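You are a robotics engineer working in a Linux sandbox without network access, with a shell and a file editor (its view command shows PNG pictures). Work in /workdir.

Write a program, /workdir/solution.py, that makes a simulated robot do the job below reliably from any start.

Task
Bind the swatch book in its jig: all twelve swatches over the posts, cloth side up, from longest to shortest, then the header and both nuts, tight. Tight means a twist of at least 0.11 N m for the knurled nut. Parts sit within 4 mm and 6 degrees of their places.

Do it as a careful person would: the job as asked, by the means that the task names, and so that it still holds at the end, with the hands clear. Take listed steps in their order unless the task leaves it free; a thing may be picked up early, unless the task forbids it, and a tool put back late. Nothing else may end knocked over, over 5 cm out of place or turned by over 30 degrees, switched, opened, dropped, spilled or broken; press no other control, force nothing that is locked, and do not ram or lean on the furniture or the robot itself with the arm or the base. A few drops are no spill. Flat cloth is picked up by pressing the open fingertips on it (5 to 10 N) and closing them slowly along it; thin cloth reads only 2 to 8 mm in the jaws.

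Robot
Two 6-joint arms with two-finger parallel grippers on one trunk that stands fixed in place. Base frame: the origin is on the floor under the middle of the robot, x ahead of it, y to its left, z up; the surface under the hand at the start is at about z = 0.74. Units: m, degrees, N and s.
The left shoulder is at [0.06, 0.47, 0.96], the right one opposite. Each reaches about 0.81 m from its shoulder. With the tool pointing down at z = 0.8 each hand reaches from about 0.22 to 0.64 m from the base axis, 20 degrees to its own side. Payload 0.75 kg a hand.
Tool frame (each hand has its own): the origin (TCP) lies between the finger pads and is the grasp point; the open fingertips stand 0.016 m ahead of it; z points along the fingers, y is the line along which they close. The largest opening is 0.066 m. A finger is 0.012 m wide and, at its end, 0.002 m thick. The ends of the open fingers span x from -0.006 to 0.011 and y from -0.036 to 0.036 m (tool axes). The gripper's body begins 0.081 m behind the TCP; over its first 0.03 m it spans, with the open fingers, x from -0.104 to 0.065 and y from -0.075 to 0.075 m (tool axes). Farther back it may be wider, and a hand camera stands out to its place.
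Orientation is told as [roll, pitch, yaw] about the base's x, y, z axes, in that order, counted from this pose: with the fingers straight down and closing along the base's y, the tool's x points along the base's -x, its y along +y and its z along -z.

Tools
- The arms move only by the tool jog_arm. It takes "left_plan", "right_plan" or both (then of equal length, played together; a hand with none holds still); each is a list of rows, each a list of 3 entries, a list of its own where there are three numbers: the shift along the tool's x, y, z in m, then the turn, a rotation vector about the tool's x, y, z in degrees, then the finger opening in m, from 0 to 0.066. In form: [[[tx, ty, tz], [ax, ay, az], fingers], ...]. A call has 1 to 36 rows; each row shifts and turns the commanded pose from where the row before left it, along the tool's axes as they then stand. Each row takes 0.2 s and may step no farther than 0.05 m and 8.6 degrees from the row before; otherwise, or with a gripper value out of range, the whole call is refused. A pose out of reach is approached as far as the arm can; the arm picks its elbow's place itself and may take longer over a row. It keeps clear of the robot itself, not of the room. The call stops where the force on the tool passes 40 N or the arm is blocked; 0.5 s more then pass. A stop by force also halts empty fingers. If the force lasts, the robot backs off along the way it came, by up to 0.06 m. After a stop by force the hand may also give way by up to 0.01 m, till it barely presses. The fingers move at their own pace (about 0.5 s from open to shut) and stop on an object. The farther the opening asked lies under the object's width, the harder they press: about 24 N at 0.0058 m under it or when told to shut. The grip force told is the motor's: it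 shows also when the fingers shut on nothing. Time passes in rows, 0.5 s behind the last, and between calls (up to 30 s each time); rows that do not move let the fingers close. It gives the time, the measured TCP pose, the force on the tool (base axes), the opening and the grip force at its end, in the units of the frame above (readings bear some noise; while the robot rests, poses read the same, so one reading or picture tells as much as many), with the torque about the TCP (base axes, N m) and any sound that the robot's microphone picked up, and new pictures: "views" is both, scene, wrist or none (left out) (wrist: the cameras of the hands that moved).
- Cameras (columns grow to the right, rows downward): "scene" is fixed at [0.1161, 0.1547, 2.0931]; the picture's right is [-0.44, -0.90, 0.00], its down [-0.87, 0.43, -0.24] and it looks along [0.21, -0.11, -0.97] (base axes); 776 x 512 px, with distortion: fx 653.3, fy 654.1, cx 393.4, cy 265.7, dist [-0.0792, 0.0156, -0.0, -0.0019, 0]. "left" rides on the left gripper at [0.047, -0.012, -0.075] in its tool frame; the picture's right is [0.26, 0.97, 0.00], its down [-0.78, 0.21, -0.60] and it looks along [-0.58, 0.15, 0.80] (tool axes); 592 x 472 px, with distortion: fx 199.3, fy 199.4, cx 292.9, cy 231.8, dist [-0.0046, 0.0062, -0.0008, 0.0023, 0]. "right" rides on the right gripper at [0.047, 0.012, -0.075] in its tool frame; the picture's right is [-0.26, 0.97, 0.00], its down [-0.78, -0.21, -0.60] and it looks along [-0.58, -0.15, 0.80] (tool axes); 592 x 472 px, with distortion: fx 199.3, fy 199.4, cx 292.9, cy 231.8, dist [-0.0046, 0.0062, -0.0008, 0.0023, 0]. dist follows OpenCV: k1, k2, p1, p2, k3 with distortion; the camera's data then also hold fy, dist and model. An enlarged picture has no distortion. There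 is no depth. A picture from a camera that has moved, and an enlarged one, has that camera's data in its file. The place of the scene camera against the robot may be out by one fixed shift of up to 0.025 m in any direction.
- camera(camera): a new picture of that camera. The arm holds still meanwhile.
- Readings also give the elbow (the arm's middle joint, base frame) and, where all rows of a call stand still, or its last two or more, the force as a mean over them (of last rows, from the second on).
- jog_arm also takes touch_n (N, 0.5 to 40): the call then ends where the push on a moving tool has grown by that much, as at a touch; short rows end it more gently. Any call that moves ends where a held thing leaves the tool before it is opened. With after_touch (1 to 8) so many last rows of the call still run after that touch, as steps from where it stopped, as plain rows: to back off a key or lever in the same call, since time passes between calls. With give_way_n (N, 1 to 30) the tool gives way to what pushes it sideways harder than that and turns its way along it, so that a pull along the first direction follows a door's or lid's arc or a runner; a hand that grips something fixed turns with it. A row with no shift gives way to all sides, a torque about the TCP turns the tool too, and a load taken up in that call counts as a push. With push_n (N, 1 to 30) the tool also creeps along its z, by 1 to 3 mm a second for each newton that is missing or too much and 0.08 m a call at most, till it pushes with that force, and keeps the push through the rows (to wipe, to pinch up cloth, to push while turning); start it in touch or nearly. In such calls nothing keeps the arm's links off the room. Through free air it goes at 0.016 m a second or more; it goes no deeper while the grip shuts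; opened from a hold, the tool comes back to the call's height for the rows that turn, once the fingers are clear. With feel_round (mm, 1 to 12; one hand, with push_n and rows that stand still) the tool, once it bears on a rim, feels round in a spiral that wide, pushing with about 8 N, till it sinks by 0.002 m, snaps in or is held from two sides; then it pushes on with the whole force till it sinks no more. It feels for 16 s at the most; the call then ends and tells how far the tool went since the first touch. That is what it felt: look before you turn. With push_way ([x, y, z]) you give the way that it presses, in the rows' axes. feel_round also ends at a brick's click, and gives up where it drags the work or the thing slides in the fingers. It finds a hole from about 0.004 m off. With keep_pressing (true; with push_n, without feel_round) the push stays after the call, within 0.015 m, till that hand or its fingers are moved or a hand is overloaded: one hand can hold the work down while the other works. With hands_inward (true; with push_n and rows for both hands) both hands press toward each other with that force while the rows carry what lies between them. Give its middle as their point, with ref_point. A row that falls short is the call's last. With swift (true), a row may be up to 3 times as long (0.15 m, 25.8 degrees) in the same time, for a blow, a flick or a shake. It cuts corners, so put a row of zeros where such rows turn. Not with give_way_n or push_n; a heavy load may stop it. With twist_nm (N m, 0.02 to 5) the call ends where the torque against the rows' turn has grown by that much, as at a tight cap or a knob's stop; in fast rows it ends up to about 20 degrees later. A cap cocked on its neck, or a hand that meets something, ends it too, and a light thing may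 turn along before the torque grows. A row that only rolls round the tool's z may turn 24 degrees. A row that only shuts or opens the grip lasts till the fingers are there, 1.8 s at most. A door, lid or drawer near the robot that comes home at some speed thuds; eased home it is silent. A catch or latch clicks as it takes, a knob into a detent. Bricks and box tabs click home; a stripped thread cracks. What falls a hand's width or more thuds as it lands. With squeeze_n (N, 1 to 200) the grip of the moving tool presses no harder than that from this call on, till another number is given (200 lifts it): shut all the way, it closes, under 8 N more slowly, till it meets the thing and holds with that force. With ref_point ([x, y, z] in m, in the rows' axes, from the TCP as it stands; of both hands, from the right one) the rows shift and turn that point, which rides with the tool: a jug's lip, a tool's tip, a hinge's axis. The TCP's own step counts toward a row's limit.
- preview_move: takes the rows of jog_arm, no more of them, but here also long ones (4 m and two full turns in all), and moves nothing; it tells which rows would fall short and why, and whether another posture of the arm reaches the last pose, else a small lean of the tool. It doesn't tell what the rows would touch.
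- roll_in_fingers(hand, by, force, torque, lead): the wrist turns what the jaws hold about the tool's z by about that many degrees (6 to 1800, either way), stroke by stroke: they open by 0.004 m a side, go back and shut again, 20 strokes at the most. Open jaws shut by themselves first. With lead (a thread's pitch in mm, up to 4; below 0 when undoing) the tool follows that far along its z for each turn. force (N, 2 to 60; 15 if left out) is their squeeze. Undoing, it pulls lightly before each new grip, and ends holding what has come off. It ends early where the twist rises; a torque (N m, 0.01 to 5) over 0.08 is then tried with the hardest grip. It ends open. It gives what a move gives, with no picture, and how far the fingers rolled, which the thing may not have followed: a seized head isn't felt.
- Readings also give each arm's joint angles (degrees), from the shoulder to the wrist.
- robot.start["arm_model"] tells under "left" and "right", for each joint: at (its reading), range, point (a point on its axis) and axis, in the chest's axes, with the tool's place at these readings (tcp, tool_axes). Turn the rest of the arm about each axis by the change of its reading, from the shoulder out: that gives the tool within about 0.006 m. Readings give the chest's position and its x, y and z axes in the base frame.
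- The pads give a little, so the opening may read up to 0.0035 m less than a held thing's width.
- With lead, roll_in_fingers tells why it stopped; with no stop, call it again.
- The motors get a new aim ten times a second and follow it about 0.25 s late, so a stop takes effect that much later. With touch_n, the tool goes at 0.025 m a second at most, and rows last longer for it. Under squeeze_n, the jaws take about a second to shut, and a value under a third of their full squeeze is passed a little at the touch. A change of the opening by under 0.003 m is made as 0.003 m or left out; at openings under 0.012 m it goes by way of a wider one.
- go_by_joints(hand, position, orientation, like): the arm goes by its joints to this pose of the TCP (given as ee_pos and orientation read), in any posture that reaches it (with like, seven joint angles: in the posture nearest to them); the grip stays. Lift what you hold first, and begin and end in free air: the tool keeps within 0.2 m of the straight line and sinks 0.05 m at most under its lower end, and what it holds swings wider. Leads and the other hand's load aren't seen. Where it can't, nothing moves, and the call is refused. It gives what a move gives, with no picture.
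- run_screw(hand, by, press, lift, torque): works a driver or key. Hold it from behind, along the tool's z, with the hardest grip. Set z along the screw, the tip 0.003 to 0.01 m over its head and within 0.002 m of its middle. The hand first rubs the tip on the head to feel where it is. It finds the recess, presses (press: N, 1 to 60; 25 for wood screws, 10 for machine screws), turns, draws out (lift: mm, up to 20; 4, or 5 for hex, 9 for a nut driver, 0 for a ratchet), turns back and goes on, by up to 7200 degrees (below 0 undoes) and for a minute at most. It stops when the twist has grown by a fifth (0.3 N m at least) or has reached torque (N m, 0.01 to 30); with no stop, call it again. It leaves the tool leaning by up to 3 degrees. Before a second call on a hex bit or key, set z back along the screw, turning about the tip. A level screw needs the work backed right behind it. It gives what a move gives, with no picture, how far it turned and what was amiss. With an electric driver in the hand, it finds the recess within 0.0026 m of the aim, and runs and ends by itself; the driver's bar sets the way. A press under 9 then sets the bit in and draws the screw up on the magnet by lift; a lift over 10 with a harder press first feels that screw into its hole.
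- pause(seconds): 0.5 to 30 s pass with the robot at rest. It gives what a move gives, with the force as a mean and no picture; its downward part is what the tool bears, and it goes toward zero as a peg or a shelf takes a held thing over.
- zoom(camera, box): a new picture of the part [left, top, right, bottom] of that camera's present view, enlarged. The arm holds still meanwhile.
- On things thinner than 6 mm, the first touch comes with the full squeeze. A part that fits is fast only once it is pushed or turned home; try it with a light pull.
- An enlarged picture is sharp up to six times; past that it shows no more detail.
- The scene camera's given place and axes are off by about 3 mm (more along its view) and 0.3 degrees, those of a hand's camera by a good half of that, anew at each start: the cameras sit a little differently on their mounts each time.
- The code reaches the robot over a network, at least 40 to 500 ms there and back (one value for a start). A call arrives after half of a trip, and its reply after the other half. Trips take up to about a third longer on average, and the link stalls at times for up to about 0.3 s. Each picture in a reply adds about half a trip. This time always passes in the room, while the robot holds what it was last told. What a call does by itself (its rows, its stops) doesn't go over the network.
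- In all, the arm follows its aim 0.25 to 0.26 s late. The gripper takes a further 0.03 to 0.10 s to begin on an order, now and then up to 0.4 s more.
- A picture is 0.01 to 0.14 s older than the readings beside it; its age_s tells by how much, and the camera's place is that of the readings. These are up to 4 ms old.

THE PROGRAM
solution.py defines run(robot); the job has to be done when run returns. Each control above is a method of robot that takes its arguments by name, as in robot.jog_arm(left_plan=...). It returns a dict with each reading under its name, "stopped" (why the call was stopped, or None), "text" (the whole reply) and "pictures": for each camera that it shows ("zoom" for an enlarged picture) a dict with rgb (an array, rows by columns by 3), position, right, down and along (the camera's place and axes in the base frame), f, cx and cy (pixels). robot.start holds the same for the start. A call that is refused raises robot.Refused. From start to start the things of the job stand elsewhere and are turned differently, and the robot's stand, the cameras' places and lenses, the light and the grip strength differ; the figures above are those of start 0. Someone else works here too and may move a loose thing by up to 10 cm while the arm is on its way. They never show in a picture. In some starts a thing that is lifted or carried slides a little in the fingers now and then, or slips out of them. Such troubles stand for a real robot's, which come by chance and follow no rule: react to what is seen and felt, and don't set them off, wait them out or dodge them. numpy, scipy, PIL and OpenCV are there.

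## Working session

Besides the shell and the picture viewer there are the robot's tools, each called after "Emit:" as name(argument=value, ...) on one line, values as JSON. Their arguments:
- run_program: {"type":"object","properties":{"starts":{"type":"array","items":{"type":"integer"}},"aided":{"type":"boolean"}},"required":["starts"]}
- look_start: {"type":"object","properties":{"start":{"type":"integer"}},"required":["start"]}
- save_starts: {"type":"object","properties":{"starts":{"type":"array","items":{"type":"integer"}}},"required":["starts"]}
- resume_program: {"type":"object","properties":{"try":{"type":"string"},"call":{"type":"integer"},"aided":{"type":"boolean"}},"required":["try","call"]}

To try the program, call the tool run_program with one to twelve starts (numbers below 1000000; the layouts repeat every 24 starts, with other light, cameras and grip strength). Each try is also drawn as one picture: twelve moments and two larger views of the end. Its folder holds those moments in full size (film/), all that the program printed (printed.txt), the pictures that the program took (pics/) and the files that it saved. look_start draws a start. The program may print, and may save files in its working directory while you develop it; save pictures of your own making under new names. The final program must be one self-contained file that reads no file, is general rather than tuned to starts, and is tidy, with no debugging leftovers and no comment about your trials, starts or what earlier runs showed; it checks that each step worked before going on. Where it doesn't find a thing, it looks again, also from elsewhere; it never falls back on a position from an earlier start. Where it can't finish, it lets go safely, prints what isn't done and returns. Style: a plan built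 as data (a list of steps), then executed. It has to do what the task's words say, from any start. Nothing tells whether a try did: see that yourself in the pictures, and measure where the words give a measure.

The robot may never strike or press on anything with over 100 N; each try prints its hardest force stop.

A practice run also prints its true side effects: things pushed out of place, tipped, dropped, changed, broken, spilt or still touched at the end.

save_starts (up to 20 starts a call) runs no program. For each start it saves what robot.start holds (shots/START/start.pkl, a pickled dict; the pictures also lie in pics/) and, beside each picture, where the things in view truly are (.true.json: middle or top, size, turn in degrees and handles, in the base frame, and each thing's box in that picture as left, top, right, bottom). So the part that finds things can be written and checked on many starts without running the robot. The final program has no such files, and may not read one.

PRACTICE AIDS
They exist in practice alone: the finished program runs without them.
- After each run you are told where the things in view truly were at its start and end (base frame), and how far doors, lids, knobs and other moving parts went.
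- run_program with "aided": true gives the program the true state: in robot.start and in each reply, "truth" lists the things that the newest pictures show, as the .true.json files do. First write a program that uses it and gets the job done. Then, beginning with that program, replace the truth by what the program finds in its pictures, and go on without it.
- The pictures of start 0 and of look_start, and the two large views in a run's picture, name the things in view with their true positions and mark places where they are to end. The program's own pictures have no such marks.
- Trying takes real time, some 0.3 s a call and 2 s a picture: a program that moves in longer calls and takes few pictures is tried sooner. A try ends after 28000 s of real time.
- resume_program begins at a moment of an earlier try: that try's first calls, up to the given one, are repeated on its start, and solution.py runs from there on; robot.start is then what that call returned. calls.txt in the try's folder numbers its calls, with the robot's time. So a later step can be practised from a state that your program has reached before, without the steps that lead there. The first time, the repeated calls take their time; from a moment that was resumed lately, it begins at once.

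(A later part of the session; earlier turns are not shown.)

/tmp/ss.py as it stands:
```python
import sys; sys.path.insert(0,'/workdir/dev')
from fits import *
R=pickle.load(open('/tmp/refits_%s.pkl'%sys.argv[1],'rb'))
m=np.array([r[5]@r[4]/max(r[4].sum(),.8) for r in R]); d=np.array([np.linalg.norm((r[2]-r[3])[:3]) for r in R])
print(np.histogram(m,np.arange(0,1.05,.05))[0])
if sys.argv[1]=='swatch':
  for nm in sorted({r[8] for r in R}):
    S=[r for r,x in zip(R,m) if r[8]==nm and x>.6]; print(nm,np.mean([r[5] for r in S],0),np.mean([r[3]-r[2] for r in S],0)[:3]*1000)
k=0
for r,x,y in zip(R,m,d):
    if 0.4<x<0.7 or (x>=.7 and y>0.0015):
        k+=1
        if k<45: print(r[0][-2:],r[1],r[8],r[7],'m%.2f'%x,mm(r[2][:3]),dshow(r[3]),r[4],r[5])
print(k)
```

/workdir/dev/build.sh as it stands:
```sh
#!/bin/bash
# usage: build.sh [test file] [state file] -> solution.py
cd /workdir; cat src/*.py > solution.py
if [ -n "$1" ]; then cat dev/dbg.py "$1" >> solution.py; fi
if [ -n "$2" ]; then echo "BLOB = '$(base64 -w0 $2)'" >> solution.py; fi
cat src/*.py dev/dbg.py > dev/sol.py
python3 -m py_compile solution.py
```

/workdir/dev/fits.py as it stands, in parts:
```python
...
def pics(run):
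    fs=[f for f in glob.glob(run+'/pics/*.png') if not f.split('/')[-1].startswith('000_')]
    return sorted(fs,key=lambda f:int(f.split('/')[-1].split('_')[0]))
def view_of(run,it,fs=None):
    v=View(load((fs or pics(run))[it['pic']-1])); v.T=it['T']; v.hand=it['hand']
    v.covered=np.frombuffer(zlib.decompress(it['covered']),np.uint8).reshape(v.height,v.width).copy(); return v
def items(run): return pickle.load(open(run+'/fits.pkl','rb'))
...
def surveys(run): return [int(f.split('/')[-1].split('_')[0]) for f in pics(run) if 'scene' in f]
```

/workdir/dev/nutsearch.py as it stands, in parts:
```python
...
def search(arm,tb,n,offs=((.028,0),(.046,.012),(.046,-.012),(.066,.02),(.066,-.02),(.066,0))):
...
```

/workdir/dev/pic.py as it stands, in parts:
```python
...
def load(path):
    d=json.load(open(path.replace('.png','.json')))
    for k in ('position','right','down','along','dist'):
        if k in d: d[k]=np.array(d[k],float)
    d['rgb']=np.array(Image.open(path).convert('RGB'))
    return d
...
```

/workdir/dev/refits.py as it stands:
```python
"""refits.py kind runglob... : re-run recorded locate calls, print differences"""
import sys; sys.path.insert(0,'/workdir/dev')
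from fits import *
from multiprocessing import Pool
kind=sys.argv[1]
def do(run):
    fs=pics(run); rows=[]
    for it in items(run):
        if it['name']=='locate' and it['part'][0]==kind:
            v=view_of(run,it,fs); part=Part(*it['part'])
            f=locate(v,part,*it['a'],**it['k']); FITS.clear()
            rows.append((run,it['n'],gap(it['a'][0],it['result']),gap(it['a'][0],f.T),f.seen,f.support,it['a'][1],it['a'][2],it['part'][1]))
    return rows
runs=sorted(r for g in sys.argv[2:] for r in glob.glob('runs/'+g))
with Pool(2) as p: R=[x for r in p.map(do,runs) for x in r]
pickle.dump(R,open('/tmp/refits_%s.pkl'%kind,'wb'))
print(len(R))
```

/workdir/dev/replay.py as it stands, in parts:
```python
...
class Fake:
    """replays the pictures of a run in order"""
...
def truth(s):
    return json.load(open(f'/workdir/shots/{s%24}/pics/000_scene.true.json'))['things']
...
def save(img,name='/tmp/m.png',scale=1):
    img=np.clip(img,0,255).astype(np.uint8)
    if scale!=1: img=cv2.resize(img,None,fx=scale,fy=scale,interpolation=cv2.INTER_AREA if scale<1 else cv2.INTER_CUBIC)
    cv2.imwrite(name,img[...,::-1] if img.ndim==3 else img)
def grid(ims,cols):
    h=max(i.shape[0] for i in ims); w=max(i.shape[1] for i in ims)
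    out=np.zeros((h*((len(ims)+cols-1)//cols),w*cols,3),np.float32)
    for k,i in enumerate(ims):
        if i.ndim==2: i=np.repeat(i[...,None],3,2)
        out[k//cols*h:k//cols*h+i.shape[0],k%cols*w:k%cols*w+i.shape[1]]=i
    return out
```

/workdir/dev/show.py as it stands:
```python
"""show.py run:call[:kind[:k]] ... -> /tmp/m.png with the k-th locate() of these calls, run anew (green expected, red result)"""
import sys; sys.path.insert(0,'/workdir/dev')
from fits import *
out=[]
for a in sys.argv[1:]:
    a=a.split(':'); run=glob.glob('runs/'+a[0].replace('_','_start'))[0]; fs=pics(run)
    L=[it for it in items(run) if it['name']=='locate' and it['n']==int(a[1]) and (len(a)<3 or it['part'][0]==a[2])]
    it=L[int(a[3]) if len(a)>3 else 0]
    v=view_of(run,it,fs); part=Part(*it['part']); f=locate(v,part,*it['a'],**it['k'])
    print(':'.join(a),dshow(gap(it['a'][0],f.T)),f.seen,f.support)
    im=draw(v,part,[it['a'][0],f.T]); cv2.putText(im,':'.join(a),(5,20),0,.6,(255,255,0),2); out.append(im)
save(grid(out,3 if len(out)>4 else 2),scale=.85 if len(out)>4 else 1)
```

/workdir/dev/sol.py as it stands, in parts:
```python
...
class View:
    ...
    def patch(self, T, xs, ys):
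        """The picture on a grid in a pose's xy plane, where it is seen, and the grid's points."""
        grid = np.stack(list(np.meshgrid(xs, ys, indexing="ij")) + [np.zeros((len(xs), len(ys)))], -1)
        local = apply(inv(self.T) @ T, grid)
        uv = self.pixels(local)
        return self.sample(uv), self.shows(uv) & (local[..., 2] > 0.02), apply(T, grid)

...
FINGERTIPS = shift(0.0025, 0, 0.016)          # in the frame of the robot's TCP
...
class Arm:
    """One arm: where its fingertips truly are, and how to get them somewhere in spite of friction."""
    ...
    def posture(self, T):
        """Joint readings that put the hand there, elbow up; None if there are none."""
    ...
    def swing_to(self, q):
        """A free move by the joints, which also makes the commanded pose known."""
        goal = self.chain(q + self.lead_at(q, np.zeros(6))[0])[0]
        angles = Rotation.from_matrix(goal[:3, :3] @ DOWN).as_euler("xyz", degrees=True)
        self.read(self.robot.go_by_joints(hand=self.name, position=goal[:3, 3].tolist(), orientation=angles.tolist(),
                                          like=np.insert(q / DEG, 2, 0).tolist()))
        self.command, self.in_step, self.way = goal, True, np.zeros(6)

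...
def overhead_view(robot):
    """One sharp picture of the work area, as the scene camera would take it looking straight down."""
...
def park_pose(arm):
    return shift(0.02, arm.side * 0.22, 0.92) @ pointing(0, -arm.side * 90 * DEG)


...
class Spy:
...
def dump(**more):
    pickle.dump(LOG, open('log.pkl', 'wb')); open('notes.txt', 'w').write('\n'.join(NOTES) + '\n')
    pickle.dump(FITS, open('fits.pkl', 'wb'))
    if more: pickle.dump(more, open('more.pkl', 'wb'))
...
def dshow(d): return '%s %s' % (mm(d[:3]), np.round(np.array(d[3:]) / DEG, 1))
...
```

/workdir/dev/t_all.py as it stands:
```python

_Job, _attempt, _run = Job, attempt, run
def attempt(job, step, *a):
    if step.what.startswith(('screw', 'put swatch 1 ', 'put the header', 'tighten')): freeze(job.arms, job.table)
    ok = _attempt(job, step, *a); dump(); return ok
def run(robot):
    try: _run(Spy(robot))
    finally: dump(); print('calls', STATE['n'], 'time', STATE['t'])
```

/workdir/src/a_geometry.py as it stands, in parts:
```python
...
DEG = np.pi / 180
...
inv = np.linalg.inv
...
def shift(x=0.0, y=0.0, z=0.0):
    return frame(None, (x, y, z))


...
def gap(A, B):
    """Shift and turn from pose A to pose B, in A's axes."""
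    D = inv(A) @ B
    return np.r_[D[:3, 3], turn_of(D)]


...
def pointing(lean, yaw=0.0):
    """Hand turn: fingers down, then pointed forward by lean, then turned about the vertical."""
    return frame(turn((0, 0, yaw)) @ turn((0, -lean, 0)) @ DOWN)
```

```bash
cd /workdir && grep -n "body" runs/028_start73/notes.txt | head -3 | cut -c1-400; grep -B14 -m1 "body" runs/028_start73/notes.txt | grep "LEG\|STEP" | cut -c1-250
cat > dev/t_probe.py <<'EOF'

def run(robot):
    robot = Spy(robot); out = []
    arms = [Arm(robot, n) for n in ("left", "right")]
    for arm in arms: arm.swing_to(arm.posture(park_pose(arm)))
    arm = arms[0]
    def row(A, B):
        d = gap(A, B); return [d[:3].tolist(), (d[3:] / DEG).tolist(), 0.066]
    try:
        for yaw in (-90, -60, -30, 0, 30):
            for lean in (0, 15, 30, 45):
                S = shift(0.36, 0.25, 0.86) @ pointing(lean * DEG, yaw * DEG)
                q = arm.posture(S)
                if q is None: continue
                arm.swing_to(q)
                for y in (-0.05, 0.02, 0.08, 0.14, 0.2, 0.26, 0.33):
                    for z in (0.75, 0.875):
                        A = shift(0.33, y, z) @ pointing(lean * DEG, yaw * DEG) @ inv(FINGERTIPS)
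                        P = [arm.command, A] + [shift(x=-0.01 * k) @ A for k in range(1, 24)]
                        r = robot.preview_move(left_plan=[row(a, b) for a, b in zip(P, P[1:])])
                        out.append((yaw, lean, y, z, r['text']))
    finally:
        dump(out=out); print(len(out)); print(out[40])
EOF
dev/build.sh dev/t_probe.py
```

```text
(no output)
```

Emit:
run_program(starts=[0], aided=true)

```text
start 0: the program ran to its end; ended at 122 s after 302 calls; force stops 0; side effects: none; picture: runs/029_start0/film.png
truly, at the start (base frame, m): black swatch middle [0.356, -0.136, 0.756], turned -88.0 degrees; brown swatch middle [0.369, 0.341, 0.756], turned -85.0 degrees; red swatch middle [0.359, -0.224, 0.756], turned -88.0 degrees; orange swatch middle [0.376, 0.253, 0.756], turned -85.0 degrees; yellow swatch middle [0.361, -0.312, 0.756], turned -88.0 degrees; green swatch middle [0.384, 0.166, 0.756], turned -85.0 degrees; teal swatch middle [0.534, -0.218, 0.756], turned -88.0 degrees; blue swatch middle [0.551, 0.269, 0.756], turned -85.0 degrees; purple swatch middle [0.531, -0.131, 0.756], turned -88.0 degrees; pink swatch middle [0.536, -0.306, 0.756], turned -88.0 degrees; beige swatch middle [0.543, 0.357, 0.756], turned -85.0 degrees; white swatch middle [0.558, 0.181, 0.756], turned -85.0 degrees; book header middle [0.63, -0.1, 0.745], turned -56.0 degrees; knurled nut middle [0.633, 0.242, 0.748], turned -74.0 degrees; knurled nut middle [0.617, 0.023, 0.748], turned 77.0 degrees; ribbed board middle [0.446, -0.221, 0.747], turned -88.0 degrees
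truly, at the end (base frame, m): black swatch middle [0.356, -0.136, 0.756], turned -88.0 degrees; brown swatch middle [0.369, 0.341, 0.756], turned -85.0 degrees; red swatch middle [0.359, -0.224, 0.756], turned -88.0 degrees; orange swatch middle [0.376, 0.253, 0.756], turned -85.0 degrees; yellow swatch middle [0.361, -0.312, 0.756], turned -88.0 degrees; green swatch middle [0.384, 0.166, 0.756], turned -85.0 degrees; teal swatch middle [0.534, -0.218, 0.756], turned -88.0 degrees; blue swatch middle [0.551, 0.269, 0.756], turned -85.0 degrees; purple swatch middle [0.531, -0.131, 0.756], turned -88.0 degrees; pink swatch middle [0.536, -0.306, 0.756], turned -88.0 degrees; beige swatch middle [0.543, 0.357, 0.756], turned -85.0 degrees; white swatch middle [0.558, 0.181, 0.756], turned -85.0 degrees; book header middle [0.63, -0.1, 0.745], turned -56.0 degrees; knurled nut middle [0.633, 0.242, 0.748], turned -74.0 degrees; knurled nut middle [0.617, 0.023, 0.748], turned 77.0 degrees; ribbed board middle [0.464, 0.261, 0.747], turned -85.0 degrees
280
(-90, 30, 0.33, 0.75, "left hand would fall short: row 9, 10, 11, 12, 13, 14, 15, 16, 17, 18, 19, 20, 21, 22, 23, 24 (row 9: the arm would meet the robot's body; short by 0.004 m and 0.0 degrees; no clear posture reaches the last pose from here)")
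```

```bash
cd /workdir && cat > /tmp/t.py <<'EOF'
import sys; sys.path.insert(0,'/workdir/dev')
from fits import *
import re
out=pickle.load(open('runs/029_start0/more.pkl','rb'))['out']
D={}
for yaw,lean,y,z,t in out:
    m=re.search(r'row ([\d, ]+) \(row (\d+): ([^;]*);',t)
    if not m: D[yaw,lean,z,y]='  --  '; continue
    k=int(m.group(2)); why=m.group(3)
    D[yaw,lean,z,y]='%3d%s'%(330-10*max(k-2,0),'B  ' if 'body' in why else 'R  ' if 'reach' in why else 'J  ' if 'joint' in why else '?  ')
print({re.search(r'\(row \d+: ([^;]*);',t).group(1) for *_,t in out if '(row' in t})
ys=(-0.05, 0.02, 0.08, 0.14, 0.2, 0.26, 0.33)
for yaw in (-90,-60,-30,0,30):
    for lean in (0,15,30,45):
        if (yaw,lean,0.75,ys[0]) in D: print('%4d %3d '%(yaw,lean),' | '.join(''.join(D[yaw,lean,z,y] for y in ys) for z in (0.75,0.875)))
EOF
python3 /tmp/t.py; grep -n "out of reach" runs/028_start73/notes.txt | head -3; grep -m3 -n "meet the robot" runs/028_start73/calls.txt | cut -c1-300; python3 - <<'EOF'
import pickle
L=pickle.load(open('/workdir/runs/028_start73/log.pkl','rb'))
for n,name,k,r in L:
    if 'body' in r.get('text',''): print(n,name,list(k),[l for l in r['text'].split('\n') if 'body' in l], r['left_ee_pos'],r['left_orientation'],r['right_ee_pos'],r['right_orientation']); 
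EOF
```

```text
{"the arm can't take that pose from this posture", 'the arm is stretched', 'joint 4, 6 at its end (1 is at the shoulder)', "the arm would meet the robot's body", 'joint 6 at its end (1 is at the shoulder)', 'joint 2 at its end (1 is at the shoulder)'}
 -90   0  240B  240B  240B  240B  240B  240B  240B   |   --    --    --    --    --    --    --  
 -90  15  250B  250B  250B  250B  250B  250B  250B   |   --    --    --    --    --    --    --  
 -90  30  260B  260B  260B  260B  260B  260B  260B   |   --    --    --    --    --    --  140B  
 -90  45  260B  260B  260B  260B  260B  260B  260J   |   --    --    --    --    --    --  180B  
 -60   0  240B  240B  240B  240B  240B  240B  240B   |   --    --    --    --    --    --    --  
 -60  15  260B  260B  260B  260B  260B  260B  260B   |   --    --    --    --    --    --    --  
 -60  30  280B  280B  280B  280B  280B  280B  280B   |   --    --    --    --    --    --  160B  
 -60  45  330J  320J  310J  290B  300J  320J  330J   |   --    --  280J  250J  220J    --  220B  
 -30   0  230B  230B  230B  230B  230B  230B  230B   |   --    --    --    --    --    --    --  
 -30  15  260B  260B  260B  260B  260B  260B  260B   |   --    --    --    --    --    --    --  
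 -30  30  280B  280B  280B  280B  280B  280B  330?   |   --    --    --    --    --    --  140B  
 -30  45  300B  300B  300B  300B  300B  330J  330J   |   --    --    --    --    --    --  330J  
   0   0  230B  220B  210B  230B  230B  230B  230B   |   --    --    --    --    --    --    --  
   0  15  270B  270B  270B  270B  270B  270B  270B   |   --    --    --    --    --    --    --  
   0  30  280B  280B  280B  280B  280B  280B  280B   |   --    --    --    --    --    --  120B  
   0  45  300B  320B  320B  320B  320B  310B  330J   |   --    --    --    --    --    --  170B  
  30   0  230B  230B  230B  230B  230B  230B  230B   |   --    --    --    --    --    --    --  
  30  15  250B  250B  250B  250B  250B  250B  250B   |   --    --    --    --    --    --    --  
  30  30  330J  270B  270B  270B  270B  270B  270B   | 330?    --    --    --    --    --    --  
  30  45  330J  300B  300B  300B  300B  300B  300B   | 330J    --    --    --    --    --    --  
482:479 t692 !!!! Stopped('a pose is out of reach')
485:492 t709 !!!! Stopped('a pose is out of reach')
488:505 t727 !!!! Stopped('a pose is out of reach')
479 jog_arm ['left_plan'] ["left hand out of reach, approached as far as the arm can: row 13 (row 13: the arm would meet the robot's body; short by 0.024 m and 0.0 degrees)"] [0.2305, 0.1421, 0.8037] [-1.6, -2.0, -50.7] [0.0333, -0.2273, 0.9358] [0.1, 0.9, 92.0]
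492 jog_arm ['left_plan'] ["left hand out of reach, approached as far as the arm can: row 13 (row 13: the arm would meet the robot's body; short by 0.021 m and 0.0 degrees)"] [0.2311, 0.1458, 0.8007] [-1.8, -1.8, -50.8] [0.0333, -0.2273, 0.9358] [0.1, 0.9, 92.0]
505 jog_arm ['left_plan'] ["left hand out of reach, approached as far as the arm can: row 12 (row 12: the arm would meet the robot's body; short by 0.003 m and 0.0 degrees)"] [0.2281, 0.1459, 0.8118] [-1.9, -1.8, -50.5] [0.0333, -0.2273, 0.9359] [0.1, 0.9, 92.0]
518 jog_arm ['left_plan'] ["left hand out of reach, approached as far as the arm can: row 13 (row 13: the arm would meet the robot's body; short by 0.026 m and 0.0 degrees)"] [0.2295, 0.1426, 0.8065] [-1.9, -1.8, -50.4] [0.0333, -0.2273, 0.9359] [0.1, 0.9, 92.0]
```

```bash
cd /workdir && cat > dev/t_probe.py <<'EOF'

def run(robot):
    robot = Spy(robot); out = []
    arms = [Arm(robot, n) for n in ("left", "right")]
    for arm in arms: arm.swing_to(arm.posture(park_pose(arm)))
    def row(A, B):
        d = gap(A, B); return [d[:3].tolist(), (d[3:] / DEG).tolist(), 0.066]
    try:
      for arm in arms:
        for yaw in (-150, -120, -90, -60, -30, 0, 30, 60, 90) if arm.side > 0 else (-60, 0):
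            for lean in (-30, -15, 0, 10, 20, 30, 40):
                R = pointing(lean * DEG, arm.side * yaw * DEG)
                q = arm.posture(shift(0.33, arm.side * 0.1, 0.86) @ R)
                if q is None: continue
                arm.swing_to(q)
                for z in (0.745, 0.765, 0.785):
                    A = shift(0.33, arm.side * 0.1, z) @ R @ inv(FINGERTIPS)
                    P = [arm.command, A] + [shift(x=-0.004 * k) @ A for k in range(1, 35)]
                    r = robot.preview_move(**{arm.name + '_plan': [row(a, b) for a, b in zip(P, P[1:])]})
                    out.append((arm.name, yaw, lean, z, r['text']))
        arm.swing_to(arm.posture(park_pose(arm)))
    finally:
        dump(out=out); print(len(out))
EOF
dev/build.sh dev/t_probe.py
```

```text
(no output)
```

Emit:
run_program(starts=[2], aided=true)

```text
start 2: the program ran to its end; ended at 187 s after 304 calls; force stops 0; side effects: none; picture: runs/030_start2/film.png
truly, at the start (base frame, m): black swatch middle [0.35, -0.115, 0.756], turned -92.0 degrees; brown swatch middle [0.362, 0.346, 0.756], turned -84.0 degrees; red swatch middle [0.347, -0.203, 0.756], turned -92.0 degrees; orange swatch middle [0.372, 0.259, 0.756], turned -84.0 degrees; yellow swatch middle [0.343, -0.291, 0.756], turned -92.0 degrees; green swatch middle [0.382, 0.171, 0.756], turned -84.0 degrees; teal swatch middle [0.522, -0.21, 0.756], turned -92.0 degrees; blue swatch middle [0.546, 0.278, 0.756], turned -84.0 degrees; purple swatch middle [0.525, -0.122, 0.756], turned -92.0 degrees; pink swatch middle [0.518, -0.298, 0.756], turned -92.0 degrees; beige swatch middle [0.536, 0.366, 0.756], turned -84.0 degrees; white swatch middle [0.556, 0.191, 0.756], turned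 -84.0 degrees; book header middle [0.314, 0.065, 0.745], turned -88.0 degrees; knurled nut middle [0.639, -0.028, 0.748], turned 80.0 degrees; knurled nut middle [0.645, 0.076, 0.748], turned 55.0 degrees; ribbed board middle [0.434, -0.206, 0.747], turned -92.0 degrees
truly, at the end (base frame, m): black swatch middle [0.35, -0.115, 0.756], turned -92.0 degrees; brown swatch middle [0.362, 0.346, 0.756], turned -84.0 degrees; red swatch middle [0.347, -0.203, 0.756], turned -92.0 degrees; orange swatch middle [0.372, 0.259, 0.756], turned -84.0 degrees; yellow swatch middle [0.343, -0.291, 0.756], turned -92.0 degrees; green swatch middle [0.382, 0.171, 0.756], turned -84.0 degrees; teal swatch middle [0.522, -0.21, 0.756], turned -92.0 degrees; blue swatch middle [0.546, 0.278, 0.756], turned -84.0 degrees; purple swatch middle [0.525, -0.122, 0.756], turned -92.0 degrees; pink swatch middle [0.518, -0.298, 0.756], turned -92.0 degrees; beige swatch middle [0.536, 0.366, 0.756], turned -84.0 degrees; white swatch middle [0.556, 0.191, 0.756], turned -84.0 degrees; book header middle [0.314, 0.065, 0.745], turned -88.0 degrees; knurled nut middle [0.639, -0.028, 0.748], turned 80.0 degrees; knurled nut middle [0.645, 0.076, 0.748], turned 55.0 degrees
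225
```

```bash
cd /workdir && cat > /tmp/t.py <<'EOF'
import sys; sys.path.insert(0,'/workdir/dev')
from fits import *
import re
out=pickle.load(open(glob.glob('runs/030_*/more.pkl')[0],'rb'))['out']
D={}
for arm,yaw,lean,z,t in out:
    m=re.search(r'row ([\d, ]+) \(row (\d+): ([^;]*);',t)
    if not m: D[arm,yaw,lean,z]='  - '; continue
    k=int(m.group(2)); why=m.group(3)
    D[arm,yaw,lean,z]='%3d%s'%(334-4*max(k-2,0),' ' if 'body' in why else 'x')
for arm in ('left','right'):
  for yaw in (-150, -120, -90, -60, -30, 0, 30, 60, 90):
    if any(k[:2]==(arm,yaw) for k in D): print('%4d '%yaw,' | '.join(''.join(D.get((arm,yaw,lean,z),'  . ') for lean in (-30, -15, 0, 10, 20, 30, 40)) for z in (0.745,0.765,0.785)))
EOF
python3 /tmp/t.py
```

```text
-150  334 310 238 226 214 206   -  | 334 250 238 226 214 206 202  | 326 242 230 218 214 202 202 
-120  286 270 258 242 238 234 226  | 282 254 246 242 234 230 222  | 274 250 242 234 230 226 222 
 -90  258 258 254 254 258 258 258  | 258 242 242 242 242 254 258  | 242 238 238 238 238 242 242 
 -60  230 238 254 262 270 278   .  | 226 238 246 250 258 274   .  | 226 230 238 246 254 262   . 
 -30  202 214 234 254 270 278 290  | 202 214 234 242 266 278 286  | 202 210 222 234 250 270 286 
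   0    -   - 238 258 274 286 294  |   -   - 206 218 270 286 294  |   -   -   - 206 226 278 294 
  30  202 214 234 242 258 278 290  | 202 214 234 242 254 266 286  | 202 210 222 234 250 258 274 
  60  230 242 254 262 270 278 286  | 226 234 246 250 258 274 282  | 226 230 238 246 254 258 266 
  90  258 258 258 258 258 258 258  | 258 242 242 242 242 254 258  | 242 238 238 238 238 242 242 
 -60  230 238 254 262 270 278   .  | 226 238 246 250 258 274   .  | 226 230 238 246 254 262   . 
   0    -   - 238 258 274 286 294  |   -   - 206 218 270 286 294  |   -   -   - 206 226 278 294 
```

```bash
cd /workdir && OMP_NUM_THREADS=1 python3 dev/refits.py nut '028_*' '027_*'; python3 /tmp/ss.py nut | head -1; python3 - <<'EOF'
import sys; sys.path.insert(0,'/workdir/dev')
from fits import *
seen=set()
for kind in ('swatch','header','nut'):
  R=pickle.load(open('/tmp/refits_%s.pkl'%kind,'rb'))
  for r in R:
    m=r[5]@r[4]/max(r[4].sum(),.8)
    if r[7]==0.01 and (r[0],r[1]) not in seen:
        seen.add((r[0],r[1]))
        if (r[3][2]<-0.002 or abs(r[3][4])>3*DEG or m<.7) and not (r[0][-2:]=='74' and r[1]>700): print(r[0][-2:],r[1],r[8],'m%.2f'%m,dshow(r[3]))
EOF
grep -h "left the tool\|SOUND" runs/02[78]_*/notes.txt | cut -c1-160
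```

```text
697
[  0   0   0   2   2   4   3  13  12  19   6   0   4   0   2   0   3  34 144 449]
51 271 swatch 6 m0.91 [0.  0.  2.8] [ 0.2 -3.1  0.1]
53 133 swatch 3 m0.88 [-0.8 -0.1  8.7] [ 0.4 -6.7  0. ]
53 384 swatch 12 m0.85 [-0.4 -0.   0.1] [-0.2  3.9 -0.4]
54 159 swatch 3 m0.95 [-0.2 -0.  -0.1] [-0.1  4.2 -0.2]
54 206 swatch 5 m1.00 [ 0.2  0.1 -6.5] [ 0.3 -0.  -0.1]
65 339 swatch 7 m0.96 [-0.1 -0.1  2.8] [-0.2 -3.2 -0. ]
72 81 swatch 1 m1.00 [ 0.1  0.1 -4.7] [0.4 0.7 0.2]
72 199 swatch 5 m1.00 [ 0.   0.4 -5.4] [ 0.3 -0.   0.3]
72 227 swatch 6 m1.00 [ 0.1  0.2 -6.7] [0.1 0.1 0.2]
72 231 swatch 6 m1.00 [-0.3  0.   6. ] [ 0.1 -6.3  0.1]
73 290 swatch 7 m1.00 [-0.2  0.1  3.1] [ 0.2 -3.6  0.2]
73 294 swatch 7 m0.93 [-0.2  0.1  3.9] [ 0.3 -4.5  0.3]
73 360 swatch 9 m0.94 [-0.5  0.1  5.3] [-0.2 -5.3  0.1]
74 102 swatch 2 m0.90 [-0.3  0.  -0.1] [-0.4  5.1 -0.8]
74 369 swatch 10 m0.92 [0.  0.  0.9] [-0.1 -3.2  0.4]
76 68 swatch 1 m1.00 [-0.2  0.1  4.2] [ 0.1 -3.1 -0. ]
76 70 swatch 1 m0.93 [-0.1  0.1  4.3] [ 0.2 -3.3  0.1]
76 396 swatch 11 m0.92 [-0.1 -0.1  2. ] [ 0.3 -3.7  0.2]
79 215 swatch 6 m0.93 [0.  0.1 4. ] [ 0.1 -3.8  0.2]
79 285 swatch 9 m0.98 [ 0.1 -0.2 -3.6] [-0.2  1.5 -0.1]
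79 317 swatch 10 m0.99 [-0.7 -0.   4.1] [ 0.1 -7.5 -0.3]
79 321 swatch 10 m0.94 [-0.2  0.1 -2.1] [-0.3 -4.3 -0.1]
79 364 swatch 12 m0.85 [ 0.1  0.1 -5.5] [-0.7  2.2 -0.6]
79 391 swatch 12 m0.89 [-1.4  0.1 -3. ] [ 2.4  0.2 -0.3]
80 135 swatch 3 m0.89 [0.4 0.  5.2] [-0.1 -5.9 -0.1]
80 146 swatch 3 m0.92 [ 0.1  0.1 -5.5] [-0.5  0.4  0.1]
80 230 swatch 6 m1.00 [-0.4  0.1  4.8] [-0.1 -4.8 -0. ]
80 295 swatch 8 m0.99 [ 0.  -0.2 -4.2] [ 0.2 -2.5  0.1]
80 297 swatch 8 m0.98 [-0.2  0.1  5.2] [ 0.  -6.5  0.1]
80 299 swatch 8 m0.99 [-0.5  0.1  6.5] [ 0.  -8.2  0.1]
80 303 swatch 8 m0.99 [-0.5  0.1  6.9] [-0.3 -9.1  0.2]
80 340 swatch 8 m0.91 [ 0.8 -0.  -0.6] [ 0.1 -3.1  0.1]
80 361 swatch 9 m1.00 [ 0.1  0.  -2.9] [ 0.1  0.5 -0. ]
81 178 swatch 3 m0.90 [-0.   0.1  4.6] [ 0.1 -4.3  0.1]
81 347 swatch 8 m1.00 [-0.   0.   2.4] [ 0.3 -3.1  0.1]
81 435 swatch 10 m0.93 [-0.4  0.1  3.8] [ 0.7 -6.9  1.2]
81 437 swatch 10 m0.99 [-0.6  0.3  3.3] [-1. -7. -1.]
82 147 swatch 1 m1.00 [ 0.2  0.7 -4.7] [0.3 0.5 0.5]
82 154 swatch 1 m0.92 [-0.   0.2  6.8] [ 0.2 -4.8  0.2]
82 164 swatch 1 m1.00 [-0.6  0.1 -8. ] [0.1 5.8 0.1]
82 174 swatch 1 m0.87 [-0.  -0.1  5.8] [-0.1 -4.  -0.1]
82 217 swatch 2 m0.88 [-0.1 -0.2 -2.1] [-0.  -0.9 -0.3]
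82 352 swatch 6 m0.90 [ 0.6  0.2 -0.1] [-3.3 11.2 -2.9]
82 427 swatch 8 m0.93 [-0.3  0.   4.2] [-0.  -5.4  0.1]
82 487 swatch 9 m0.98 [-0.2 -0.   3.5] [ 0.1 -5.3 -0. ]
82 489 swatch 9 m0.95 [-0.2 -0.   3.1] [ 0.  -4.6  0. ]
82 561 swatch 10 m0.96 [0.1 0.  0.1] [ 0.  -3.5  0.2]
82 582 swatch 11 m0.79 [ 0.3 -0.  -5.6] [-0.3  2.4 -0.2]
82 609 swatch 12 m0.95 [-0.6 -0.   0.3] [-0.4  3.3 -0.7]
51 485 the header m1.00 [-0.3  0.  -4.1] [-0.1 -5.8  0.1]
53 408 the header m0.60 [-0.2 -0.   0.1] [ 0.   0.2 -0.1]
65 511 the header m0.62 [-0.  -0.   0.1] [ 0.   0.1 -0.1]
72 412 the header m0.62 [-0.1 -0.1  0.1] [0.2 0.  0.1]
79 419 the header m0.68 [-0.  -0.   0.1] [-0.  0. -0.]
80 488 the header m1.00 [-0.2  0.  -5.6] [-0.1 -2.9  0.1]
82 114 the header m1.00 [ 0.2 -0.1 -2.1] [ 0.1  0.1 -0.2]
82 661 the header m0.63 [-0.1 -0.   0.1] [0.  0.1 0.1]
53 603 the right nut m0.97 [-0.8 -0.  -2.2] [ 0.   1.8 -0. ]
65 530 the left nut m1.00 [ 0.2 -0.1  0.3] [0.8 3.1 0. ]
79 433 the left nut m0.97 [ 0.5 -0.  -2.1] [0.4 1.3 0. ]
80 680 the right nut m0.47 [-2.8 -0.1 -2. ] [ 1.7  1.6 -0. ]
213 t314 !!!! Stopped('stopped in row 19 (right hand): the held thing left the tool; the commanded pose is now the measured one')
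366 t588 !!!! Stopped('stopped in row 1 (left hand): the held thing left the tool; the commanded pose is now the measured one')
179 t387 !!!! Stopped('stopped in row 14 (left hand): the held thing left the tool; the commanded pose is now the measured one')
```

```bash
cd /workdir && python3 - <<'EOF'
import sys; sys.path.insert(0,'/workdir/dev')
from fits import *
run='runs/028_start72'; s=surveys(run); print(s)
v=overhead_view(Fake(run,s[-1]))
im=v.patch(shift(z=.75),np.arange(.2,.7,.0005),np.arange(-.42,.0,.0005))[0][::-1,::-1]
fs=pics(run); it=[it for it in items(run) if it['name']=='locate' and it['part'][1]=='swatch 5'][1]
v2=view_of(run,it,fs)
it=[it for it in items(run) if it['name']=='locate' and it['part'][1]=='swatch 12'][1]
v3=view_of(run,it,fs)
save(grid([im,np.vstack([v2.img,v3.img])],2),scale=.8)
print([t for t in truth(72) if 'board' in t['name']])
EOF
grep -h "  down\|  grip" runs/028_start72/notes.txt | head -24 | cut -c1-120
```

```text
[3, 59, 861]
[{'name': 'ribbed board', 'centre': [0.446, -0.221, 0.747], 'size': [0.25, 0.236, 0.014], 'yaw': -88.0, 'tilt': 0, 'foot_top_z': [0.74, 0.754], 'box': [410, 138, 563, 281]}]
57 t112   down [-1.4  1.6 -0.2] [-0.3 -0.2 -0.1] [1.7 0.4 1.3]
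59 t114   down [0.5 0.6 0.3] [-0.2 -0.1  0. ] [ 0.5  0.4 -0.5]
60 t115   grip 15.7 19.0 [-0.6 -1.4  0.3]
73 t140   down [-0.5  1.6 -0.9] [-0.4  0.   0. ] [-0.   1.6  1. ]
75 t142   down [-0.3  0.9 -0.4] [-0.3  0.   0.1] [0.  0.9 0.5]
76 t143   grip 57.0 26.5 [ 0.6 -0.1 -0.1]
105 t186   down [ 0.6 -0.5  0.5] [-0.1 -0.2 -0. ] [-0.5 -0.6 -0.6]
107 t187   down [-0.3 -0.6 -0. ] [-0.1 -0.   0.2] [ 0.3 -0.5  0.1]
108 t189   grip 57.0 26.5 [ 3.4 -2.1  0.5]
135 t226   down [-2.4  1.7 -1.2] [-0.1  0.   0.2] [1.6 1.7 2.1]
137 t228   down [-1.3  0.4 -0.5] [-0.  -0.1  0.1] [0.9 0.4 1. ]
138 t229   grip 57.0 26.7 [-0.1  0.5  0.3]
165 t270   down [-0.2 -0.4  1. ] [ 0.  -0.2 -0.3] [ 0.6 -0.4 -0.9]
167 t271   down [-1.3 -2.1  0.1] [ 0.4 -0.3 -0.1] [ 1.4 -2.   0.4]
168 t272   grip 57.0 26.6 [ 2.5 -3.1 -0.1]
191 t304   down [1.  1.9 0.7] [-0.6  0.  -0.3] [-0.6  1.9 -1.1]
193 t306   down [-1.4  2.4  0.7] [-0.3  0.1 -0.4] [1.5 2.5 0.1]
194 t307   grip 57.0 26.3 [2.7 4.  0.4]
219 t344   down [-0.8 -0.3  0.6] [0. 0. 0.] [ 0.9 -0.2 -0.3]
221 t345   down [-0.4 -0.1 -0.1] [ 0.  -0.1  0. ] [ 0.4 -0.1  0.2]
222 t346   grip 57.0 26.5 [ 0.4 -0.4 -0. ]
250 t392   down [-0.4 -0.6  1.4] [-0.2 -0.  -0.1] [ 1.1 -0.6 -1. ]
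252 t394   down [-2.3 -0.1  0.5] [-0.1 -0.2  0.3] [ 2.2 -0.   0.7]
253 t395   grip 57.0 26.8 [2.3 0.2 0.6]
```

View /tmp/m.png

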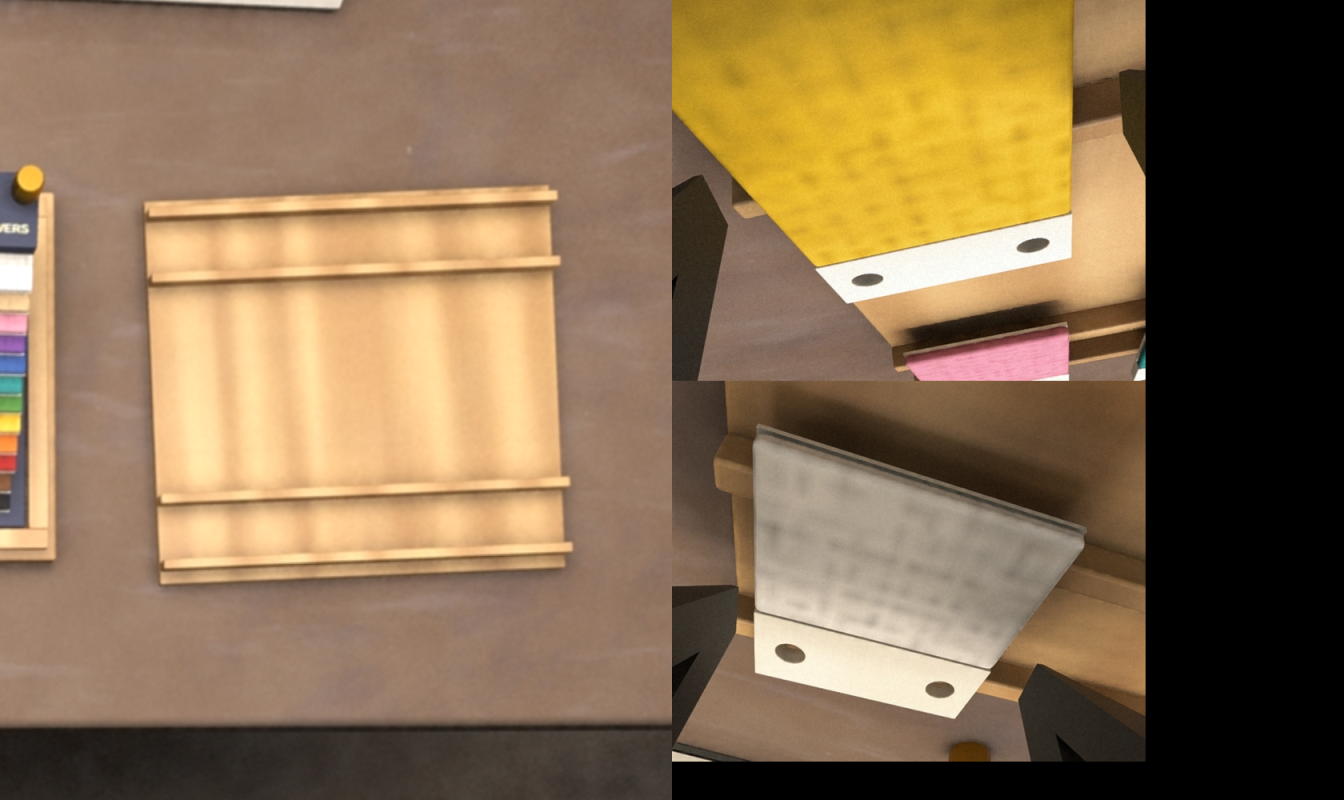

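```bash
cd /workdir && awk '$1>=664 && $1<=700' runs/028_start80/notes.txt | cut -c1-170 | head -40; awk '$1>=140 && $1<=182' runs/028_start82/notes.txt | grep -v "post score\|settle" | cut -c1-170 | head -50
```

```text
664 t999   header [-0.3 -0.9  0.3] [-0.3 -0.1 -0.6] [0.5  0.86] [0.83 0.65]
664 t999   NUT [ 1.4 -0.5 -0. ] to go 0.0 [1. 1.] [1.   0.96] ([0.528, -0.011, 0.832], -173.0, 0)
664 t999    settle 0 [-0.9  1.4 -0.3] 0.1
665 t1000    settle 1 [-1.5 -0.5 -2.2] 0.1
666 t1001    settle 2 [-0.2  0.8 -0.3] 0.0
668 t1006   TURN 27 of 28 0.22 free roll -0.155 [ 0.3 -0.  -0.1] 15.5
669 t1007   FELT True 0.204
671 t1009   header [ 0.5 -0.8  0.6] [-0.2 -0.  -0.7] [0.5  0.86] [0.75 0.74]
671 t1009   NUT [ 1.1 -0.7  0.1] to go -0.1 [1. 1.] [0.96 1.  ] ([0.528, -0.011, 0.832], -176.0, 0)
671 t1009    settle 0 [ 0.1 -1.2 -1.3] 0.0
671 t1009 ==== STEP screw the right nut down 0
671 t1009 == LEG the right nut left cost 2.8 lean 39 [483.4  47.  756. ] yaw 0.0 tilt [ 0. -0.] 
674 t1021   refit the right nut [0.2 0.2 0.2] [-0.3  0.   0. ] [1. 1.] [0.96 1.  ]
675 t1022   down [-2.1  1.7 -0.4] [-0.3 -0.5  0.3] [ 2.  -0.6  1.6]
676 t1022   refit the right nut [-0.3  0.2  0.3] [-0.3  0.2 -0. ] [1. 1.] [0.71 1.  ]
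677 t1023   down [-1.8  0.9 -0.1] [-0.3 -0.4 -0.2] [ 1.3 -0.9  1.2]
678 t1024   grip 15.9 21.5 [ 1.1 -1.4  0.8]
680 t1026   inspect [-2.8 -0.1 -2. ] [ 1.7  1.6 -0. ] [0.71 0.79] [0.59 0.36] at [482.   48.7 785.5] yaw -68.7 tilt [-1.1 -1.8]
680 t1026   inspect [ 0.4 -0.6  2.3] [ 1.6 -7.   0.1] [0.79 0.5 ] [0.58 0.21] at [482.7  45.5 789.8] yaw -68.4 tilt [-4.1  6.1]
680 t1026   inspect [-1.9 -0.7 -1.4] [ 4.6  8.8 -0.3] [0.75 0.75] [0.56 0.33] at [481.7  47.7 786. ] yaw -69.3 tilt [-1.1 -9.6]
680 t1026   inspect [-0.8 -1.3  3.1] [ 0.9 -9.9  0.1] [0.83 0.5 ] [0.4  0.21] at [481.6  46.4 790.6] yaw -68.4 tilt [-4.5  9.1]
680 t1026   inspect [ 1.6 -0.6 -1.6] [ 3.8 21.6 -0.5] [0.75 0.71] [0.83 0.3 ] at [483.2  44.4 785.9] yaw -69.9 tilt [  4.1 -20.7]
680 t1026   inspect [-0.3  0.2  0.9] [  3.7 -17.6   0.9] [0.79 0.5 ] [0.42 0.07] at [483.2  46.5 788.4] yaw -67.2 tilt [-9.8 14.9]
680 t1026   inspect [ 5.3 -1.6 -0.1] [ 8.2 21.1 -1.9] [0.79 0.54] [1.   0.13] at [483.6  40.7 787.4] yaw -72.0 tilt [ -0.3 -21.8]
680 t1026 !!!! Trouble('the right nut is not to be seen in the fingers')
693 t1037 ==== STEP screw the right nut down 1
693 t1037 == LEG the right nut left cost 2.8 lean 39 [478.7  46.5 756.5] yaw 0.0 tilt [-0.  0.] 
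695 t1046   refit the right nut [-0.   1.6  1.1] [-0.2  1.2  0. ] [1. 1.] [0.58 0.46]
695 t1046   refit the right nut [-0.1  1.8  1.3] [-0.2  2.   0. ] [1. 1.] [0.58 0.46]
695 t1046   refit the right nut [-4.7  8.  10.7] [-0.9 -0.5  0. ] [1. 1.] [0.46 0.25]
695 t1046   refit the right nut [ 2.1 -2.3 -4. ] [ 6.2  6.1 -0. ] [1. 1.] [0.5  0.43]
695 t1046   refit the right nut [-6.1 10.4 13.5] [-1.5  0.2  0. ] [1. 1.] [0.42 0.18]
695 t1046   refit the right nut [ 10.7 -16.5 -13. ] [-5.8  2.2 -0. ] [1. 1.] [0.33 0.39]
695 t1046 !!!! Trouble('the right nut is not where it was')
140 t313   refit swatch 1 [-0.2  0.1  0.1] [ 0.2 -0.4 -0. ] [1.   1.   0.38 0.  ] [1. 1. 1. 0.]
141 t314   down [-0.   0.4 -2.6] [-0.3  0.3 -0.5] [0.4 0.7 2.5]
142 t316   grip 56.8 32.4 [2.1 0.4 2.7]
144 t317   inspect [ 0.6 -0.4 -0.1] [-0.1 -0.5 -0.4] [1.   1.   0.37 0.  ] [1.   1.   0.95 0.  ] at [311.6 -10.2 773.6] yaw -90.0 tilt [-0.   0.2]
147 t324   inspect [ 0.1  0.7 -4.7] [0.3 0.5 0.5] [1.   1.   0.32 0.  ] [1. 1. 1. 0.] at [545.4  84.6 815.3] yaw 0.5 tilt [ 1.  -0.7]
147 t324   posts [ 1.2 -0.4  0.5]
151 t331    lowered [-0.7 -0.9  0. ]
152 t331   inspect [-0.2 -0.   0.4] [-0.1 -0.5 -0.1] [1.   1.   0.37 0.  ] [0.75 1.   1.   0.  ] at [577.1  82.5 830.7] yaw 0.0 tilt [-0.1 -0.3]
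152 t331   DEPTH swatch 1 left 0 8.0 7.7 [-1.4 -0.8]
153 t333    lowered [-1.3 -1.   0.2]
154 t333   inspect [-0.1  0.2  6.8] [ 0.2 -4.9  0.2] [1.   1.   0.37 0.  ] [0.88 0.86 1.   0.  ] at [576.8  82.6 828.5] yaw 0.4 tilt [-4.9 -0.1]
154 t333   DEPTH swatch 1 left 0 17.0 9.9 [-1.7 -0.7]
155 t339    lowered [-0.1 -0.6 -0.6]
156 t339   inspect [-0.2  0.2  0.3] [-0.1 -0.1  0.1] [1.   1.   0.37 0.  ] [0.79 0.97 1.   0.  ] at [577.6  82.9 828.3] yaw 0.5 tilt [-5.2  0.1]
156 t339   DEPTH swatch 1 left 1.3 17.0 10.1 [-0.9 -0.4]
157 t346    lowered [ 0.2 -0.4 -0.5]
158 t346   inspect [-0.5 -0.1  0.7] [ 0.1 -0.6 -0. ] [1.   1.   0.37 0.  ] [0.88 1.   1.   0.  ] at [577.4  83.1 829.1] yaw 0.5 tilt [-6.1 -0.2]
158 t346   DEPTH swatch 1 left 2.0 17.0 9.3 [-1.1 -0.2]
159 t352    lowered [ 0.9 -1.   0.8]
160 t352   inspect [ 0. -0.  1.] [-0.1 -0.6  0. ] [1.   1.   0.37 0.  ] [0.75 0.97 1.   0.  ] at [578.1  82.7 831.3] yaw 0.5 tilt [-7.2 -0.1]
160 t352   DEPTH swatch 1 left 2.8 17.0 7.2 [-0.4 -0.6]
164 t358   inspect [-0.6  0.1 -8. ] [0.1 5.8 0.1] [1.   1.   0.32 0.  ] [1. 1. 1. 0.] at [551.2  83.1 816. ] yaw 0.4 tilt [ 5.8 -0. ]
164 t358   posts [ 0.9 -0.4  0.4]
167 t364    lowered [-0.7 -0.7 -0.2]
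168 t364   inspect [-0.1 -0.   0. ] [-0.  -0.1 -0.1] [1.   1.   0.37 0.  ] [0.67 1.   1.   0.  ] at [577.4  82.7 830.4] yaw -0.1 tilt [ 0.6 -0.4]
168 t364   DEPTH swatch 1 left 0 8.0 7.8 [-0.7 -0.6]
169 t366    lowered [-0.6 -0.5 -0.1]
170 t366   inspect [-0. -0.  0.] [ 0.1 -0.  -0. ] [1.   1.   0.37 0.  ] [0.92 0.97 1.   0.  ] at [577.2  82.8 821.3] yaw 0.0 tilt [ 0.6 -0.5]
170 t366   DEPTH swatch 1 left 0 17.0 17.0 [-0.9 -0.5]
171 t368    lowered [-0.8  0.1 -2.2]
172 t368   inspect [-0.  -0.   0.8] [-0.1 -0.5 -0. ] [1.   1.   0.37 0.  ] [0.62 0.89 1.   0.  ] at [576.7  83.7 805.4] yaw 0.1 tilt [ 0.1 -0.6]
172 t368   DEPTH swatch 1 left 0 31.0 32.8 [-1.4  0.4]
173 t370    lowered [-1.2 -0.4 -1.3]
174 t370   inspect [-0.1 -0.1  5.8] [-0.1 -4.1 -0.1] [1.   1.   0.37 0.  ] [0.67 0.89 1.   0.  ] at [576.8  82.4 798.1] yaw -0.0 tilt [-3.9 -0.2]
174 t370   DEPTH swatch 1 left 0 45.0 40.2 [-1.3 -0.9]
175 t376    lowered [-0.1 -0.1 -1.7]
176 t376   inspect [-0.1  0.1  0.6] [ 0.2 -0.2  0.3] [1.   1.   0.35 0.  ] [0.75 0.89 1.   0.  ] at [577.4  83.3 798.6] yaw 0.6 tilt [-4.6 -0.6]
176 t376   DEPTH swatch 1 left 1.3 45.0 39.6 [-0.7 -0. ]
177 t383    lowered [ 0.8 -1.1  4.8]
178 t383   inspect [-1.3  0.3 -0.8] [ 0.2  0.4 -0.1] [1.   1.   0.35 0.  ] [0.67 0.91 1.   0.  ] at [577.2  82.7 804. ] yaw 0.3 tilt [-4.1 -0.1]
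178 t383   DEPTH swatch 1 left 2.0 45.0 34.4 [-0.9 -0.7]
179 t387 !!!! Stopped('stopped in row 14 (left hand): the held thing left the tool; the commanded pose is now the measured one')
```

```bash
cd /workdir && dev/build.sh dev/t_all.py; python3 dev/show.py 028_80:676:nut 028_80:680:nut 028_80:695:nut 028_79:433:nut
```

```text
028_80:676:nut [-0.3  0.2  0.3] [-0.3  0.2 -0. ] [1. 1.] [0.71 1.  ]
028_80:680:nut [-2.8 -0.1 -2. ] [ 1.7  1.6 -0. ] [0.71 0.79] [0.59 0.36]
028_80:695:nut [0.  1.5 1.1] [-0.2  1.2  0. ] [1. 1.] [0.58 0.46]
028_79:433:nut [ 0.5 -0.  -2.1] [0.4 1.3 0. ] [0.79 0.61] [0.95 1.  ]
```

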